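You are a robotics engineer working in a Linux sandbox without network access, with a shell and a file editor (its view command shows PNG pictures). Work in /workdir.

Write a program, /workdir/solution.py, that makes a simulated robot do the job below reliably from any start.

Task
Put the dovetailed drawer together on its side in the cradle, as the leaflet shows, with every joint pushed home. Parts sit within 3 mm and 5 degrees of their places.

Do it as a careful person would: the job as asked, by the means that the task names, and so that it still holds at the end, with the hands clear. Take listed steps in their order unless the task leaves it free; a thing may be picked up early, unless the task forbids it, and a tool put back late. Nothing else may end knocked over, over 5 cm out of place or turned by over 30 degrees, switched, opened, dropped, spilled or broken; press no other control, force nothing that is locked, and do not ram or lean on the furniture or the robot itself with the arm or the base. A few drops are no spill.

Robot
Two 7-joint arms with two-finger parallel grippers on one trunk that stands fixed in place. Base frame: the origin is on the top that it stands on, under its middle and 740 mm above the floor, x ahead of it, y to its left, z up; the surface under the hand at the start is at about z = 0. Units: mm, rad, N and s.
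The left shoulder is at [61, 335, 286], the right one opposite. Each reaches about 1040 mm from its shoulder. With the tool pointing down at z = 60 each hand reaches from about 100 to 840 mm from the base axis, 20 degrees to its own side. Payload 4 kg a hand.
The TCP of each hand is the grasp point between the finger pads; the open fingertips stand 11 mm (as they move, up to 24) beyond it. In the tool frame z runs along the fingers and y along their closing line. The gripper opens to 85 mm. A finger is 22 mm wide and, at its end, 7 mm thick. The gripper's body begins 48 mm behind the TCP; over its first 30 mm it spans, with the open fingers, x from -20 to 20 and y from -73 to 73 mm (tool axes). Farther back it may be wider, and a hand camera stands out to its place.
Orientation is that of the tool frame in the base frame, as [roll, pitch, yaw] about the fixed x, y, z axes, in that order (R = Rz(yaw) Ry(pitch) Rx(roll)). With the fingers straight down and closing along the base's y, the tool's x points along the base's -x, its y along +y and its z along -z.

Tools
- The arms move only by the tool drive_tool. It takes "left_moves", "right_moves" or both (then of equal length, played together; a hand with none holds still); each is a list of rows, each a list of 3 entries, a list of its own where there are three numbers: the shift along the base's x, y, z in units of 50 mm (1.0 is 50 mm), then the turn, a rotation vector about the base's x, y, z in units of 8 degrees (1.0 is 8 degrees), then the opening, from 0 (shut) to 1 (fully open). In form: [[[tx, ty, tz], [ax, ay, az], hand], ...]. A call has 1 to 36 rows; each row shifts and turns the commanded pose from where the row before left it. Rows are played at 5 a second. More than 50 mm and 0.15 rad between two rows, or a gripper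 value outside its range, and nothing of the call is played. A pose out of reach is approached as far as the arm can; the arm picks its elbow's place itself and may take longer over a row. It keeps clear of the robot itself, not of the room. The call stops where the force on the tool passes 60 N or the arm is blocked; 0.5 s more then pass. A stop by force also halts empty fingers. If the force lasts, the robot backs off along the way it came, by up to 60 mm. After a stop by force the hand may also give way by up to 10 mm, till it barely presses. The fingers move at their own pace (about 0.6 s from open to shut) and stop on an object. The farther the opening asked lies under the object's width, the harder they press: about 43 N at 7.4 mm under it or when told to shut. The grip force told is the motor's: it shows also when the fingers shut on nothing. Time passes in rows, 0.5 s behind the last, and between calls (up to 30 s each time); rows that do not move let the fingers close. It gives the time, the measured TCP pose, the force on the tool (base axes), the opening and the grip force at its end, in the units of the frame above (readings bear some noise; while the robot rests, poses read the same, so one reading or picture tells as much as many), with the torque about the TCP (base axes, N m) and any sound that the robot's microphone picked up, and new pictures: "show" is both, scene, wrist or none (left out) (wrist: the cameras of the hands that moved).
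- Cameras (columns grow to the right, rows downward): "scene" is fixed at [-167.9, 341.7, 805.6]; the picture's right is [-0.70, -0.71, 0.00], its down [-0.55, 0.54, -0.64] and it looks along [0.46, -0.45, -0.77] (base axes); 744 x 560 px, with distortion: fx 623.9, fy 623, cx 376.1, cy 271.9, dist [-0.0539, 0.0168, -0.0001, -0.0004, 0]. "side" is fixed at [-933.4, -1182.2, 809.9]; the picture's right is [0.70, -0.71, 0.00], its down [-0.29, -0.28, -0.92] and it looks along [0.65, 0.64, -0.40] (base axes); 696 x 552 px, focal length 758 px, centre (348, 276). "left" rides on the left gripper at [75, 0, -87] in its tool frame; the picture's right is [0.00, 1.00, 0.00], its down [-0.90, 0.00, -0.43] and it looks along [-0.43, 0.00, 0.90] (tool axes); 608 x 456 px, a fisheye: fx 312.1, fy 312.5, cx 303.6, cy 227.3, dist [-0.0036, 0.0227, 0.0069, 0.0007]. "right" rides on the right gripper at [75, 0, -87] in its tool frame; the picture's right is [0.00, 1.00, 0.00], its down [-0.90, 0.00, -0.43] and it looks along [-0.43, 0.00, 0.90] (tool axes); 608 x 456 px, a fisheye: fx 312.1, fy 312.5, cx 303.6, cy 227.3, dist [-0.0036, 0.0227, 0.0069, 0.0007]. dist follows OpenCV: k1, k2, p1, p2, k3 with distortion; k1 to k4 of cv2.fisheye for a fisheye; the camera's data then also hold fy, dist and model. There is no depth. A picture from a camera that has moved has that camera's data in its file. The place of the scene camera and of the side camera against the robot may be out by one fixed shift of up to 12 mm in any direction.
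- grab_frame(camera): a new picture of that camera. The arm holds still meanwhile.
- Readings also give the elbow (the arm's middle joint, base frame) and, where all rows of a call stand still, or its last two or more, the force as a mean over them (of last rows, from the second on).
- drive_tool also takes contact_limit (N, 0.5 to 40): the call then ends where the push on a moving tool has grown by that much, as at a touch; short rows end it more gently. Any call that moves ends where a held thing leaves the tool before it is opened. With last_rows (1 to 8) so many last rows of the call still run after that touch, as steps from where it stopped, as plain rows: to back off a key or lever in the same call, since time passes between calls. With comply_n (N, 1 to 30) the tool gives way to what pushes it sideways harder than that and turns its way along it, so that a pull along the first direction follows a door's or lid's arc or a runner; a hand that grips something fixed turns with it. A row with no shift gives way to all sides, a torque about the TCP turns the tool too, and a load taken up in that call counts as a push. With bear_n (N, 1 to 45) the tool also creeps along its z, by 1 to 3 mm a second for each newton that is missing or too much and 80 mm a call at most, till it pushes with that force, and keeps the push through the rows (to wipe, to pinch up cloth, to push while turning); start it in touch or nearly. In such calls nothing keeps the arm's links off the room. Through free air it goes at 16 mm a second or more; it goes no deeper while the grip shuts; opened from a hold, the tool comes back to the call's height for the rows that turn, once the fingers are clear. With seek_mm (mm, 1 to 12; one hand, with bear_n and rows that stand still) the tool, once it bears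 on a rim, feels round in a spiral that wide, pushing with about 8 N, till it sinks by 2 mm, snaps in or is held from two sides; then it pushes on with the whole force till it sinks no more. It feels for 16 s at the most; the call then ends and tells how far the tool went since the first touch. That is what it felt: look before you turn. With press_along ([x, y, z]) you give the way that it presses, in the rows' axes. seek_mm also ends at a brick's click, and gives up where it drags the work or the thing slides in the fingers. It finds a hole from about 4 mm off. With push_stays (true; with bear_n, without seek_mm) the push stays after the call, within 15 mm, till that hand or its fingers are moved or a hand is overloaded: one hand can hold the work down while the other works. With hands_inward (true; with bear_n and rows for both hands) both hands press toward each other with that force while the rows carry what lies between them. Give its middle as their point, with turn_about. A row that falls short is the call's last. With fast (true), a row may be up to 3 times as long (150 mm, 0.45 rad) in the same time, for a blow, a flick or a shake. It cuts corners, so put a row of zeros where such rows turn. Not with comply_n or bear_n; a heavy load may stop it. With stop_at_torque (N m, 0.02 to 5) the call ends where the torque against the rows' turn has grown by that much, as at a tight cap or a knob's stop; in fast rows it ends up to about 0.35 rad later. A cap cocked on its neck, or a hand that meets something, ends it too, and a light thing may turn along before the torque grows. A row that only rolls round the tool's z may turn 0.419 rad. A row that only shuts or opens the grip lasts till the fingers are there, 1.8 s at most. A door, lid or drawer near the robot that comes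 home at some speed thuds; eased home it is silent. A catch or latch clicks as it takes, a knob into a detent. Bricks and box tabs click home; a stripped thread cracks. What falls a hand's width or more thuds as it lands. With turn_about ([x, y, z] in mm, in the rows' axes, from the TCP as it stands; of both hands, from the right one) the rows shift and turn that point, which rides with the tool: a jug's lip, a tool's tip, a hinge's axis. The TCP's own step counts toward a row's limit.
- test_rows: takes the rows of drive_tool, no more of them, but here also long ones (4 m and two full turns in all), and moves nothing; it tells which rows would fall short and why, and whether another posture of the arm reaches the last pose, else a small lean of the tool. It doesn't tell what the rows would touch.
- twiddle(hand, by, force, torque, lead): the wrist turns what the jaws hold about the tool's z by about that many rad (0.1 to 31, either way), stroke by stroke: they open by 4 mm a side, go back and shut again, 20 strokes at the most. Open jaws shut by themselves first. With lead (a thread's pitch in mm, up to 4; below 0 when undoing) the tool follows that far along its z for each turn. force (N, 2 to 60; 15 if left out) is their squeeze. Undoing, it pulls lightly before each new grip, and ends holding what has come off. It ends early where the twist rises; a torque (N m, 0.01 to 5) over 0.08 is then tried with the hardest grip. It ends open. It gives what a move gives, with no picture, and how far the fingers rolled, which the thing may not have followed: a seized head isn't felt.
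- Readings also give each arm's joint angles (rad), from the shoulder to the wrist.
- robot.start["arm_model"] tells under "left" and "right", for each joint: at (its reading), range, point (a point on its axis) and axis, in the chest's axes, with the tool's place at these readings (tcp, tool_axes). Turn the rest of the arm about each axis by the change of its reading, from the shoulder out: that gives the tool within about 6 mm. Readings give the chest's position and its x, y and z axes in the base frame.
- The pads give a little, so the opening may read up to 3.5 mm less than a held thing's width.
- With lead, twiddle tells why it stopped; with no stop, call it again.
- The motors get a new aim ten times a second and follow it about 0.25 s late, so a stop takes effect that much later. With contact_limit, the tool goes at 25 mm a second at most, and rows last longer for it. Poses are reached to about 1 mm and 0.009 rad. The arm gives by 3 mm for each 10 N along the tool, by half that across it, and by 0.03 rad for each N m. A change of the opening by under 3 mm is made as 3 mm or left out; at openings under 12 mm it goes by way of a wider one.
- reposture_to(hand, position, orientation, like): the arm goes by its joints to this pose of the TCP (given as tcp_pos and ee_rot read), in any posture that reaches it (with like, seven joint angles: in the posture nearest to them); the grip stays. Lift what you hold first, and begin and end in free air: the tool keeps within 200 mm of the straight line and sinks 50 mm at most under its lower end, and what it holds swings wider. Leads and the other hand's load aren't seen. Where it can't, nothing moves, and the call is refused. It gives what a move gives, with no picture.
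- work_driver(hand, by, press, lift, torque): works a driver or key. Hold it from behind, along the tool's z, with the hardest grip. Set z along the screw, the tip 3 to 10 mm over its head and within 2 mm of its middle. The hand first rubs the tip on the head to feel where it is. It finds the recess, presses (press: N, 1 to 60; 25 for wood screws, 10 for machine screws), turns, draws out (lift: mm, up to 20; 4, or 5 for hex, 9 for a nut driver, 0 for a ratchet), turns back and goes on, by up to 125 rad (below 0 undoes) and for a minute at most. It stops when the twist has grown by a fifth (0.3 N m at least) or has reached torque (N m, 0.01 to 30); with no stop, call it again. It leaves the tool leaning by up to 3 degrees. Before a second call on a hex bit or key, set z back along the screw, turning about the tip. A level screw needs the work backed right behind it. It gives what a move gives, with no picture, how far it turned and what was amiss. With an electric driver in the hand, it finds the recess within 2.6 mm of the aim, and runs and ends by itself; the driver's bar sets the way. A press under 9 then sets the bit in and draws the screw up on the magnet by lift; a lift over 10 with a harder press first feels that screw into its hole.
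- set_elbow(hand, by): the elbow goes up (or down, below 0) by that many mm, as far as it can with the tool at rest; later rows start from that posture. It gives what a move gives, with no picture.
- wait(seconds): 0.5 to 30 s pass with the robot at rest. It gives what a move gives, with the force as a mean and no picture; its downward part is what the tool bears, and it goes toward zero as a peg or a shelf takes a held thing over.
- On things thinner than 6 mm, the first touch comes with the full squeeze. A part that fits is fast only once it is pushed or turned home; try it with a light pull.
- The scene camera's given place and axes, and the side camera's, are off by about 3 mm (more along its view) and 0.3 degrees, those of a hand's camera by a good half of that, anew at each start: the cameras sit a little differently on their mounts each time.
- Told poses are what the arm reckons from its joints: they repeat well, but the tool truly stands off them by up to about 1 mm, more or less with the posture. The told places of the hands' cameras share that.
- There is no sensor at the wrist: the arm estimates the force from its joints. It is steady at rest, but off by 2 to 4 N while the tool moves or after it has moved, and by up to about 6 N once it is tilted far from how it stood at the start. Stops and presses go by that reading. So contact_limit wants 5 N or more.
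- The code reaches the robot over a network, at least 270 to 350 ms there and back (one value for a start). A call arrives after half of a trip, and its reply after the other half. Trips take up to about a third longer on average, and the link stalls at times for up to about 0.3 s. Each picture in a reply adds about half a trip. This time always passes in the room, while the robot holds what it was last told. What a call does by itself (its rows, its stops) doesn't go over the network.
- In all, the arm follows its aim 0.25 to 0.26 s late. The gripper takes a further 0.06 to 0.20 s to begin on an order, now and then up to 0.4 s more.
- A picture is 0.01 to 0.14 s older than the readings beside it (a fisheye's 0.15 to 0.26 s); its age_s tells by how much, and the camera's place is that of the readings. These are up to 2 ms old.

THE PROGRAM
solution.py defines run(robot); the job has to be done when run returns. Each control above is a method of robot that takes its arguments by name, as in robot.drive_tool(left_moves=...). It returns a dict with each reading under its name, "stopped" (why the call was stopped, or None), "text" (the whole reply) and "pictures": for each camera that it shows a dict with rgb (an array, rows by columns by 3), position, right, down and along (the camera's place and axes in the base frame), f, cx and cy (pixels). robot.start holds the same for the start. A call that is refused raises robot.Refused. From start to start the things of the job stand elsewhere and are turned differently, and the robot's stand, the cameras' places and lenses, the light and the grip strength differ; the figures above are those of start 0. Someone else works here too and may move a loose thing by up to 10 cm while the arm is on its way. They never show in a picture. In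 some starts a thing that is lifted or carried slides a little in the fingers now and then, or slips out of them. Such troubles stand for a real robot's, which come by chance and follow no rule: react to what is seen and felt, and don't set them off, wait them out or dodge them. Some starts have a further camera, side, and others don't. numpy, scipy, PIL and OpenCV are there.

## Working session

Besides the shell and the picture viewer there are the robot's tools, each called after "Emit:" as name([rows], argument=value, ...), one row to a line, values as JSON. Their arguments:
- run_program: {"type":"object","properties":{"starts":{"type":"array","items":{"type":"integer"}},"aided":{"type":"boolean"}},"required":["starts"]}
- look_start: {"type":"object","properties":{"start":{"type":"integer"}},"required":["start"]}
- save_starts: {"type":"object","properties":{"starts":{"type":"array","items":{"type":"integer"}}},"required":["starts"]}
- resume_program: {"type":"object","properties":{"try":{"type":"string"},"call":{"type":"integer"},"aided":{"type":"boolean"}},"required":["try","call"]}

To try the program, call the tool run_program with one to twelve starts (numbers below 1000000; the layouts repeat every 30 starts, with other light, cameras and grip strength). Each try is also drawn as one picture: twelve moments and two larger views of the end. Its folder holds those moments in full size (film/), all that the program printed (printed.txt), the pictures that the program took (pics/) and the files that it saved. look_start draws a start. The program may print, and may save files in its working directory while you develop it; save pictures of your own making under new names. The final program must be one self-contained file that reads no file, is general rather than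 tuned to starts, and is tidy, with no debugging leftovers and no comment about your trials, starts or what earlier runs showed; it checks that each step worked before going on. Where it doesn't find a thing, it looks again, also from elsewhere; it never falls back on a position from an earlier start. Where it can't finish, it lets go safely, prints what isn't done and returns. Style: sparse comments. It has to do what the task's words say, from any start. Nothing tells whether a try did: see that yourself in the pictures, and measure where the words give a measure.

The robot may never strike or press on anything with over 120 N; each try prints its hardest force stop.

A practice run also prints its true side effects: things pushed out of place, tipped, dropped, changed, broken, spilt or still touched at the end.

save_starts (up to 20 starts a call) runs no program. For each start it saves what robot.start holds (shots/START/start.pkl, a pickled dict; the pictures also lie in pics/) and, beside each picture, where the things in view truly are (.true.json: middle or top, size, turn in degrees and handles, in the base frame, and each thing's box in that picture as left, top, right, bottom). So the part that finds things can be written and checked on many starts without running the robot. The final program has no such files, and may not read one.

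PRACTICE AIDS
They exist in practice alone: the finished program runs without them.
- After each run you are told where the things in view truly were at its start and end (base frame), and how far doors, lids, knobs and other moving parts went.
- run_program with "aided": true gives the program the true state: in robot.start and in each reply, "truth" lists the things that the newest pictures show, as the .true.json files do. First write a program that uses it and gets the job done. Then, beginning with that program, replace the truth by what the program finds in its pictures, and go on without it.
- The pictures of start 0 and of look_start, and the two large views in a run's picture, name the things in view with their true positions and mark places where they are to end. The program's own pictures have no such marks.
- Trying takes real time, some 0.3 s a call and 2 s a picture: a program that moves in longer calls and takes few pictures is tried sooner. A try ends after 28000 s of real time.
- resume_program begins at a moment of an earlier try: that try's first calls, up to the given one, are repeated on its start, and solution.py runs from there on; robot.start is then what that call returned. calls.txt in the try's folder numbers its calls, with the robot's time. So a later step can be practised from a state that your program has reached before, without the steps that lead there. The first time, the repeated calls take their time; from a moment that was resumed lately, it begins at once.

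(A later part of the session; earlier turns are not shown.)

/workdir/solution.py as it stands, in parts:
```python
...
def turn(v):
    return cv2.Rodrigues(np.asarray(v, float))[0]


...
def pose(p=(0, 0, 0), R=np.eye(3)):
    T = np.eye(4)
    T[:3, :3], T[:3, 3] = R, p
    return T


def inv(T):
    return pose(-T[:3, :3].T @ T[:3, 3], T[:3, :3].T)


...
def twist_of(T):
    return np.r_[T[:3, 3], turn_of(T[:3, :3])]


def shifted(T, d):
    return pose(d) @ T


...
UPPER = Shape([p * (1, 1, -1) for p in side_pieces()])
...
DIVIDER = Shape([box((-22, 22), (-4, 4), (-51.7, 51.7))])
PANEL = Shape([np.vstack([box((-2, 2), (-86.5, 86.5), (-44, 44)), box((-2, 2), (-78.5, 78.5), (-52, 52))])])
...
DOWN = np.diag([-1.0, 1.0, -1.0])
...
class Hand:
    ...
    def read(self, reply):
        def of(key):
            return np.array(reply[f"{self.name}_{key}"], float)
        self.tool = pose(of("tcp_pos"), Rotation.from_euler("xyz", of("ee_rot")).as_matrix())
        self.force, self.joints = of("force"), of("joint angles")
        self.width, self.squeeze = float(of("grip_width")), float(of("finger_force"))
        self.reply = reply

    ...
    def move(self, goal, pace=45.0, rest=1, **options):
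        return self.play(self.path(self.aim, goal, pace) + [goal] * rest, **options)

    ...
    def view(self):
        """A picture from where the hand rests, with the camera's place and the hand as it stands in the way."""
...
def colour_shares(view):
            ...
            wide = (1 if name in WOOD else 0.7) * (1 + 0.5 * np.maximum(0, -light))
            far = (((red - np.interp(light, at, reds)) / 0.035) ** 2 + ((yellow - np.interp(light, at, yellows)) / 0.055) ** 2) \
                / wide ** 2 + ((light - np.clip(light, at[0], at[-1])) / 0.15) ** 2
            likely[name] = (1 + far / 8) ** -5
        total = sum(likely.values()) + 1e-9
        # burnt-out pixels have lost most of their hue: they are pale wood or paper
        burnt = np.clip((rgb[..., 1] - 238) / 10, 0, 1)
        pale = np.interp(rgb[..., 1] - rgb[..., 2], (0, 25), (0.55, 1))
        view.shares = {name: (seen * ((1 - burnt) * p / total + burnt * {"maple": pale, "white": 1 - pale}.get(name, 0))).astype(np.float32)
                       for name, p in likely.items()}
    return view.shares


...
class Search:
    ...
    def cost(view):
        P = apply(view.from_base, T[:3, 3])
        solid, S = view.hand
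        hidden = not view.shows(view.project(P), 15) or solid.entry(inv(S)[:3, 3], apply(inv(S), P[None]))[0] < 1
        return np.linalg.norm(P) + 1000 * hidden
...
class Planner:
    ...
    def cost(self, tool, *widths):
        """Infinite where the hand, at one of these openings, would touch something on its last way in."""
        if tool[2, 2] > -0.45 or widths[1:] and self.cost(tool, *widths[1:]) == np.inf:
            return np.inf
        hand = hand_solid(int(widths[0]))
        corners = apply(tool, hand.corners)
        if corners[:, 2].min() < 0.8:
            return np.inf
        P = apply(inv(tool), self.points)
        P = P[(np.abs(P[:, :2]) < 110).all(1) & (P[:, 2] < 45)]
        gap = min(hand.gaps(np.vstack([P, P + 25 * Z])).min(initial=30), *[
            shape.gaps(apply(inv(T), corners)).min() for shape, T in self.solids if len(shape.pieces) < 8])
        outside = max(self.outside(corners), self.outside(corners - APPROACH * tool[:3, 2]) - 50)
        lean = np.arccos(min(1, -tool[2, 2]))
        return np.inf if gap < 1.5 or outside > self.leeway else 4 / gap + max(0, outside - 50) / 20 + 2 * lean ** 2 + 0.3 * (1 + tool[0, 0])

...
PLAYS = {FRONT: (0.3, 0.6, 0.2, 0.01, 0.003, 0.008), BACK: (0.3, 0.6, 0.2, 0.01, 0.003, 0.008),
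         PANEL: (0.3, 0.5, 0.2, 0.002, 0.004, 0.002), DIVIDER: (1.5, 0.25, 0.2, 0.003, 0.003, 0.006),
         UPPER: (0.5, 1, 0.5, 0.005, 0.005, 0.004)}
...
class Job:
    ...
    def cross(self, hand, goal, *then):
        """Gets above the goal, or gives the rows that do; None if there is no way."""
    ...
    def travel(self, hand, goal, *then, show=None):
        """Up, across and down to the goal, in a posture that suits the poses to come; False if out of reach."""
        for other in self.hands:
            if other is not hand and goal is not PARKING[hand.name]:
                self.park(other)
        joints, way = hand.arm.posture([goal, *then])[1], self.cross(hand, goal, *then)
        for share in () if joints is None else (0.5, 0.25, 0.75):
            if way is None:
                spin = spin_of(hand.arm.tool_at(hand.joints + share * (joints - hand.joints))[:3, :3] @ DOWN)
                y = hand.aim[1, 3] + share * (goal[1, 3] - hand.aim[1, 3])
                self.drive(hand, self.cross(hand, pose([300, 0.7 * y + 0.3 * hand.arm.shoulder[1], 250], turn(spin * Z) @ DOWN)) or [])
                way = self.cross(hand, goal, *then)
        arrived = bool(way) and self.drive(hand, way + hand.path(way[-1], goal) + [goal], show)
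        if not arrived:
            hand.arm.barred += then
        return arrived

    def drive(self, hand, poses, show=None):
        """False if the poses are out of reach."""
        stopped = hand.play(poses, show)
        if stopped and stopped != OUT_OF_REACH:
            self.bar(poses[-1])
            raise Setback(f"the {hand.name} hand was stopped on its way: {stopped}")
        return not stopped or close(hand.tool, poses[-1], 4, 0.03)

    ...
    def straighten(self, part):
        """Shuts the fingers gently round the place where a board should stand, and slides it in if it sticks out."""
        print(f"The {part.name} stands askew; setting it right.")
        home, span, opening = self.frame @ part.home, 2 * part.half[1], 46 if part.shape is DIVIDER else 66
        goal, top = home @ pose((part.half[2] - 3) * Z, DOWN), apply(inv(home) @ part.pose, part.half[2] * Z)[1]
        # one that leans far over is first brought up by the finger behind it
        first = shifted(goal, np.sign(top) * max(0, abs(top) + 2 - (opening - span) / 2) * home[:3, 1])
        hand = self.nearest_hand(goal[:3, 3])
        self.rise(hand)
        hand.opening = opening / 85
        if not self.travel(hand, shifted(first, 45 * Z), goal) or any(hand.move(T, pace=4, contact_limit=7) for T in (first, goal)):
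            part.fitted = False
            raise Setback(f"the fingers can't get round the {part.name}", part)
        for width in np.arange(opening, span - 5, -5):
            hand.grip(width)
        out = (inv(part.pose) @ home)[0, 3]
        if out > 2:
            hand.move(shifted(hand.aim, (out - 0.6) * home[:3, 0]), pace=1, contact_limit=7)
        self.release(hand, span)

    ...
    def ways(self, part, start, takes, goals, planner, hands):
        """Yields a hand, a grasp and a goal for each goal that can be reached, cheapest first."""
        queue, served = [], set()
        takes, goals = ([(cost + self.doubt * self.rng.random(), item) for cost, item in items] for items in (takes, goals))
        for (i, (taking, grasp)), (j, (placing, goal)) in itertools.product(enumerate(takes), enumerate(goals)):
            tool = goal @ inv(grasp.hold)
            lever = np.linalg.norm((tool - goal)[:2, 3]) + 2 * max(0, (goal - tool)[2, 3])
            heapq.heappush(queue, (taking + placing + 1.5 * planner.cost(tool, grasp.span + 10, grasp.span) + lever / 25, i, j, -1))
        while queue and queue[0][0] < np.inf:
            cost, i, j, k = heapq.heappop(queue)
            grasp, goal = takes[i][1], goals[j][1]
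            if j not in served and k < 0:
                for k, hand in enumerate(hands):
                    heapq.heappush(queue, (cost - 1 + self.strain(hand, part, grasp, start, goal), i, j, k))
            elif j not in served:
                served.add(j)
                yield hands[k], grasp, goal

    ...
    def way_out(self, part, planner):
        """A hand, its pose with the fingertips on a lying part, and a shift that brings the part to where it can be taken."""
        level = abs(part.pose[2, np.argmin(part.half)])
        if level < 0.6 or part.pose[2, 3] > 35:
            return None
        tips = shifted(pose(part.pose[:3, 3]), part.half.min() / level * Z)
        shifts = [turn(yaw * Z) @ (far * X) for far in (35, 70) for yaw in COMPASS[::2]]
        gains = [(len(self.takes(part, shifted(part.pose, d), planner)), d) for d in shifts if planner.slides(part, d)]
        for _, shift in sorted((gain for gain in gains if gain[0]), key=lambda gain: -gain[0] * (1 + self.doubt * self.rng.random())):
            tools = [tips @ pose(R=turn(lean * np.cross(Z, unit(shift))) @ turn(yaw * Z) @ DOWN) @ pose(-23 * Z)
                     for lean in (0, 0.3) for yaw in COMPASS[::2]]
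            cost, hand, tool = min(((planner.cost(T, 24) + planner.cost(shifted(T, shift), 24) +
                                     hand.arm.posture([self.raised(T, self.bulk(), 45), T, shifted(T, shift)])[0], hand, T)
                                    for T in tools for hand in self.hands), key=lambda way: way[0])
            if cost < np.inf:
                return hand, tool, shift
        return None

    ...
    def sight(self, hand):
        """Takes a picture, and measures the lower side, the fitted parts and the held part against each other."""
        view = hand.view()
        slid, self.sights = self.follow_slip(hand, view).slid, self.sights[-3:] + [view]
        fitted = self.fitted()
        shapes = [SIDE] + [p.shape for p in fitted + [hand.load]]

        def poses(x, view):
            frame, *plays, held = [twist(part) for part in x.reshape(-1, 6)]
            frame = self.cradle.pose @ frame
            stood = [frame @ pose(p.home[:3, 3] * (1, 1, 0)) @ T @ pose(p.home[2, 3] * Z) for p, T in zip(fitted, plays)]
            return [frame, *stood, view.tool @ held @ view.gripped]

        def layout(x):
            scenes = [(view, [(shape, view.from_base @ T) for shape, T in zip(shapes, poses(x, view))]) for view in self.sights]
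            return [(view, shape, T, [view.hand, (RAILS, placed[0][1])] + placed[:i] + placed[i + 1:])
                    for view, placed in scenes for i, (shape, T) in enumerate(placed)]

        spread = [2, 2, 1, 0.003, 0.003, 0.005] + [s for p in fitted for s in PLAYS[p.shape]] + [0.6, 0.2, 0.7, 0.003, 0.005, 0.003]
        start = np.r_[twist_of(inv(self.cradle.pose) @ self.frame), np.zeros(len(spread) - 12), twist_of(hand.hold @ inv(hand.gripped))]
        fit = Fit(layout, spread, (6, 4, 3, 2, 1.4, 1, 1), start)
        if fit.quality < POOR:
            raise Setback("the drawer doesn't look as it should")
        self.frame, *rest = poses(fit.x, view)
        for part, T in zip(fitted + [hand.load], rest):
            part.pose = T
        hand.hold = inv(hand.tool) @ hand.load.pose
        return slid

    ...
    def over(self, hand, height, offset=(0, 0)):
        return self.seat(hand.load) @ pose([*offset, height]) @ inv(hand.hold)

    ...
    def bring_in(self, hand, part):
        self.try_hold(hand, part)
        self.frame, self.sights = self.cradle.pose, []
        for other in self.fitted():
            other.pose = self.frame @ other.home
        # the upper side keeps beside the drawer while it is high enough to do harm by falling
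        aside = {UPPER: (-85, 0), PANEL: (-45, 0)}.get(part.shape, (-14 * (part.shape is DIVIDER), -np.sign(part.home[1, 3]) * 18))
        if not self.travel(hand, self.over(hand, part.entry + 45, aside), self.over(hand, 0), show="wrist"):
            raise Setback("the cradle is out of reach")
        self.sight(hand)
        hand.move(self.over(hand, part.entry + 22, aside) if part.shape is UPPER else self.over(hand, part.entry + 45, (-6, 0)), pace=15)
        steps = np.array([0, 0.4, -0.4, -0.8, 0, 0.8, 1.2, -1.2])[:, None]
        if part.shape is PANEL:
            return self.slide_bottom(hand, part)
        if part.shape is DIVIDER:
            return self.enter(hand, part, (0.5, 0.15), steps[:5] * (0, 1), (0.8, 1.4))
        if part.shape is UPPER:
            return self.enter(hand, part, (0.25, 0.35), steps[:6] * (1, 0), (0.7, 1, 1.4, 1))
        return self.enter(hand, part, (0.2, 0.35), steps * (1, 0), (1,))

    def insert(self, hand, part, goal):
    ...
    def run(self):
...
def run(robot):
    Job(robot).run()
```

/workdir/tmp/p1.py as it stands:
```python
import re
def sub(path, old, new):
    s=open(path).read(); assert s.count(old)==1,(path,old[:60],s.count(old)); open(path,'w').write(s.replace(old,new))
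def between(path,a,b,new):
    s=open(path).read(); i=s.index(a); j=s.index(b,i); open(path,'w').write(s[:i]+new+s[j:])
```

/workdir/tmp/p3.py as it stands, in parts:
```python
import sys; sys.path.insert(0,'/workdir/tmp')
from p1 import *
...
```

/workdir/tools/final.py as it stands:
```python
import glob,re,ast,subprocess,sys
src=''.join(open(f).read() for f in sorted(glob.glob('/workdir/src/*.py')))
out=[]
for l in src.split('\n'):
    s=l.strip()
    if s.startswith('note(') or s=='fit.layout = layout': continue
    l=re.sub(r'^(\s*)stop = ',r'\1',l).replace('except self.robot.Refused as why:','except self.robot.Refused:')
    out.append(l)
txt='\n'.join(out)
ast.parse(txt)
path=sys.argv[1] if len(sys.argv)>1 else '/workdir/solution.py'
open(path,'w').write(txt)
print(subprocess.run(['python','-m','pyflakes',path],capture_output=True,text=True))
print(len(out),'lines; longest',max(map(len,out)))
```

```bash
cd /workdir && cat > tmp/p4.py <<'EOF'
import sys
sys.path.insert(0,'/workdir/tmp')
from p1 import *
import glob
def rep(old,new):
    hits=[f for f in sorted(glob.glob('/workdir/src/*.py')) if old in open(f).read()]
    assert len(hits)==1,(old,hits)
    s=open(hits[0]).read(); assert s.count(old)==1
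    open(hits[0],'w').write(s.replace(old,new))
rep('''        view.shares = {name: (seen * ((1 - burnt) * p / total + burnt * {"maple": pale, "white": 1 - pale}.get(name, 0))).astype(np.float32)
                       for name, p in likely.items()}''','''        view.shares = {
            name: (seen * ((1 - burnt) * p / total + burnt * {"maple": pale, "white": 1 - pale}.get(name, 0))).astype(np.float32)
            for name, p in likely.items()}''')
rep('''        return np.inf if gap < 1.5 or outside > self.leeway else 4 / gap + max(0, outside - 50) / 20 + 2 * lean ** 2 + 0.3 * (1 + tool[0, 0])''',
'''        return np.inf if gap < 1.5 or outside > self.leeway else \\
            4 / gap + max(0, outside - 50) / 20 + 2 * lean ** 2 + 0.3 * (1 + tool[0, 0])''')
rep('''                self.drive(hand, self.cross(hand, pose([300, 0.7 * y + 0.3 * hand.arm.shoulder[1], 250], turn(spin * Z) @ DOWN)) or [])''',
'''                halfway = pose([300, 0.7 * y + 0.3 * hand.arm.shoulder[1], 250], turn(spin * Z) @ DOWN)
                self.drive(hand, self.cross(hand, halfway) or [])''')
rep('''        if not self.travel(hand, shifted(first, 45 * Z), goal) or any(hand.move(T, pace=4, contact_limit=7) for T in (first, goal)):''',
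'''        if not self.travel(hand, shifted(first, 45 * Z), goal) or \\
                any(hand.move(T, pace=4, contact_limit=7) for T in (first, goal)):''')
rep('''            heapq.heappush(queue, (taking + placing + 1.5 * planner.cost(tool, grasp.span + 10, grasp.span) + lever / 25, i, j, -1))''',
'''            cost = taking + placing + 1.5 * planner.cost(tool, grasp.span + 10, grasp.span) + lever / 25
            heapq.heappush(queue, (cost, i, j, -1))''')
rep('''        for _, shift in sorted((gain for gain in gains if gain[0]), key=lambda gain: -gain[0] * (1 + self.doubt * self.rng.random())):''',
'''        gains = [(count, d) for count, d in gains if count]
        for _, shift in sorted(gains, key=lambda gain: -gain[0] * (1 + self.doubt * self.rng.random())):''')
rep('''        spread = [2, 2, 1, 0.003, 0.003, 0.005] + [s for p in fitted for s in PLAYS[p.shape]] + [0.6, 0.2, 0.7, 0.003, 0.005, 0.003]
        start = np.r_[twist_of(inv(self.cradle.pose) @ self.frame), np.zeros(len(spread) - 12), twist_of(hand.hold @ inv(hand.gripped))]''',
'''        spread = [2, 2, 1, 0.003, 0.003, 0.005] + [s for p in fitted for s in PLAYS[p.shape]] + \\
            [0.6, 0.2, 0.7, 0.003, 0.005, 0.003]
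        start = np.r_[twist_of(inv(self.cradle.pose) @ self.frame), np.zeros(len(spread) - 12),
                      twist_of(hand.hold @ inv(hand.gripped))]''')
rep('''        aside = {UPPER: (-85, 0), PANEL: (-45, 0)}.get(part.shape, (-14 * (part.shape is DIVIDER), -np.sign(part.home[1, 3]) * 18))''',
'''        inward = (-14 * (part.shape is DIVIDER), -np.sign(part.home[1, 3]) * 18)
        aside = {UPPER: (-85, 0), PANEL: (-45, 0)}.get(part.shape, inward)''')
rep('''        hand.move(self.over(hand, part.entry + 22, aside) if part.shape is UPPER else self.over(hand, part.entry + 45, (-6, 0)), pace=15)''',
'''        height, offset = (22, aside) if part.shape is UPPER else (45, (-6, 0))
        hand.move(self.over(hand, part.entry + height, offset), pace=15)''')
EOF
cp -r src tmp/bak8 && python tmp/p4.py && python tools/final.py | tail -1 && diff tmp/solution_clean_v2.py solution.py; cat > tmp/unused.py <<'EOF'
import ast,collections
src=open('/workdir/solution.py').read()
t=ast.parse(src)
loads=collections.Counter()
for n in ast.walk(t):
    if isinstance(n,ast.Name) and isinstance(n.ctx,ast.Load): loads[n.id]+=1
    if isinstance(n,ast.Attribute) and isinstance(n.ctx,ast.Load): loads[n.attr]+=1
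for n in ast.walk(t):
    if isinstance(n,(ast.FunctionDef,ast.ClassDef)) and not loads[n.name] and not n.name.startswith('__'): print('unused def',n.name)
    if isinstance(n,ast.Attribute) and isinstance(n.ctx,ast.Store) and not loads[n.attr]: print('unused attr',n.attr,n.lineno)
    if isinstance(n,(ast.Import,ast.ImportFrom)):
        for a in n.names:
            if not loads[a.asname or a.name]: print('unused import',a.name)
    if isinstance(n,ast.FunctionDef):
        st={m.id for m in ast.walk(n) if isinstance(m,ast.Name) and isinstance(m.ctx,ast.Store)}|{a.arg for a in n.args.args}
        ld={m.id for m in ast.walk(n) if isinstance(m,ast.Name) and isinstance(m.ctx,ast.Load)}
        for v in st-ld-{'_','self'}: print('unused local',n.name,v)
for n in t.body:
    if isinstance(n,ast.Assign):
        for m in ast.walk(n):
            if isinstance(m,ast.Name) and isinstance(m.ctx,ast.Store) and not loads[m.id]: print('unused global',m.id)
import builtins
defined={m.id for m in ast.walk(t) if isinstance(m,ast.Name) and isinstance(m.ctx,ast.Store)}|{m.name for m in ast.walk(t) if isinstance(m,(ast.FunctionDef,ast.ClassDef))}|{a.arg for m in ast.walk(t) if isinstance(m,ast.arguments) for a in m.args+m.kwonlyargs+[x for x in (m.vararg,m.kwarg) if x]}|{a.asname or a.name for m in ast.walk(t) if isinstance(m,(ast.Import,ast.ImportFrom)) for a in m.names}|{m.name for m in ast.walk(t) if isinstance(m,ast.ExceptHandler)}|set(dir(builtins))
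print('undefined',{m.id for m in ast.walk(t) if isinstance(m,ast.Name)}-defined)
print([w for w in ('truth','open(','pickle','imwrite','savez') if w in src])
EOF
python tmp/unused.py; python -c "import solution; print('ok')"
```

```text
1747 lines; longest 129
643,644c643,645
<         view.shares = {name: (seen * ((1 - burnt) * p / total + burnt * {"maple": pale, "white": 1 - pale}.get(name, 0))).astype(np.float32)
<                        for name, p in likely.items()}
---
>         view.shares = {
>             name: (seen * ((1 - burnt) * p / total + burnt * {"maple": pale, "white": 1 - pale}.get(name, 0))).astype(np.float32)
>             for name, p in likely.items()}
980c981,982
<         return np.inf if gap < 1.5 or outside > self.leeway else 4 / gap + max(0, outside - 50) / 20 + 2 * lean ** 2 + 0.3 * (1 + tool[0, 0])
---
>         return np.inf if gap < 1.5 or outside > self.leeway else \
>             4 / gap + max(0, outside - 50) / 20 + 2 * lean ** 2 + 0.3 * (1 + tool[0, 0])
1117c1119,1120
<                 self.drive(hand, self.cross(hand, pose([300, 0.7 * y + 0.3 * hand.arm.shoulder[1], 250], turn(spin * Z) @ DOWN)) or [])
---
>                 halfway = pose([300, 0.7 * y + 0.3 * hand.arm.shoulder[1], 250], turn(spin * Z) @ DOWN)
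>                 self.drive(hand, self.cross(hand, halfway) or [])
1251c1254,1255
<         if not self.travel(hand, shifted(first, 45 * Z), goal) or any(hand.move(T, pace=4, contact_limit=7) for T in (first, goal)):
---
>         if not self.travel(hand, shifted(first, 45 * Z), goal) or \
>                 any(hand.move(T, pace=4, contact_limit=7) for T in (first, goal)):
1287c1291,1292
<             heapq.heappush(queue, (taking + placing + 1.5 * planner.cost(tool, grasp.span + 10, grasp.span) + lever / 25, i, j, -1))
---
>             cost = taking + placing + 1.5 * planner.cost(tool, grasp.span + 10, grasp.span) + lever / 25
>             heapq.heappush(queue, (cost, i, j, -1))
1341c1346,1347
<         for _, shift in sorted((gain for gain in gains if gain[0]), key=lambda gain: -gain[0] * (1 + self.doubt * self.rng.random())):
---
>         gains = [(count, d) for count, d in gains if count]
>         for _, shift in sorted(gains, key=lambda gain: -gain[0] * (1 + self.doubt * self.rng.random())):
1513,1514c1519,1522
<         spread = [2, 2, 1, 0.003, 0.003, 0.005] + [s for p in fitted for s in PLAYS[p.shape]] + [0.6, 0.2, 0.7, 0.003, 0.005, 0.003]
<         start = np.r_[twist_of(inv(self.cradle.pose) @ self.frame), np.zeros(len(spread) - 12), twist_of(hand.hold @ inv(hand.gripped))]
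---
>         spread = [2, 2, 1, 0.003, 0.003, 0.005] + [s for p in fitted for s in PLAYS[p.shape]] + \
>             [0.6, 0.2, 0.7, 0.003, 0.005, 0.003]
>         start = np.r_[twist_of(inv(self.cradle.pose) @ self.frame), np.zeros(len(spread) - 12),
>                       twist_of(hand.hold @ inv(hand.gripped))]
1627c1635,1636
<         aside = {UPPER: (-85, 0), PANEL: (-45, 0)}.get(part.shape, (-14 * (part.shape is DIVIDER), -np.sign(part.home[1, 3]) * 18))
---
>         inward = (-14 * (part.shape is DIVIDER), -np.sign(part.home[1, 3]) * 18)
>         aside = {UPPER: (-85, 0), PANEL: (-45, 0)}.get(part.shape, inward)
1631c1640,1641
<         hand.move(self.over(hand, part.entry + 22, aside) if part.shape is UPPER else self.over(hand, part.entry + 45, (-6, 0)), pace=15)
---
>         height, offset = (22, aside) if part.shape is UPPER else (45, (-6, 0))
>         hand.move(self.over(hand, part.entry + height, offset), pace=15)
unused local spin_of x
unused local spin_of y
unused attr told 262
unused attr hits 373
unused attr covariance 370
unused attr force 477
unused attr squeeze 478
undefined set()
[]
ok
```

```bash
cd /workdir && python - <<'EOF'
s=open('tools/final.py').read()
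s=s.replace("ast.parse(txt)\n",'''for old,new in [
 ("""        u, _, v = np.linalg.svd(np.array([picture["right"], picture["down"], picture["along"]], float).T)
        self.told = pose(picture["position"], u @ v)
""",""),
 ("""        self.hits = np.split(hit, np.cumsum([len(m[0]) for m in self.matches])[:-1])
""",""),
 ("self.x, self.covariance = x, np.linalg.inv(H)","self.x = x"),
 ("""        self.force, self.joints = of("force"), of("joint angles")
        self.width, self.squeeze = float(of("grip_width")), float(of("finger_force"))
""","""        self.joints, self.width = of("joint angles"), float(of("grip_width"))
"""),
 ("x, y, z, w = Rotation.from_matrix(R).as_quat()","z, w = Rotation.from_matrix(R).as_quat()[2:]"),
 ("""elif "row's line" in (stopped or ""):""","""elif "row's line" in stopped:"""),
 ]:
    assert txt.count(old)==1,old
    txt=txt.replace(old,new)
ast.parse(txt)
''')
s=s.replace("print(subprocess.run(['python','-m','pyflakes',path],capture_output=True,text=True))\n","")
open('tools/final.py','w').write(s)
EOF
python tools/final.py && python tmp/unused.py && python -c "import solution; print('ok')" && grep -n "told\|\.hits\|covariance\|\.force\|squeeze" solution.py; cp solution.py tmp/solution_clean_v3.py
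```

```text
1747 lines; longest 129
undefined set()
[]
ok
312:    """Which samples have another edge running too close beside them to be told apart."""
```

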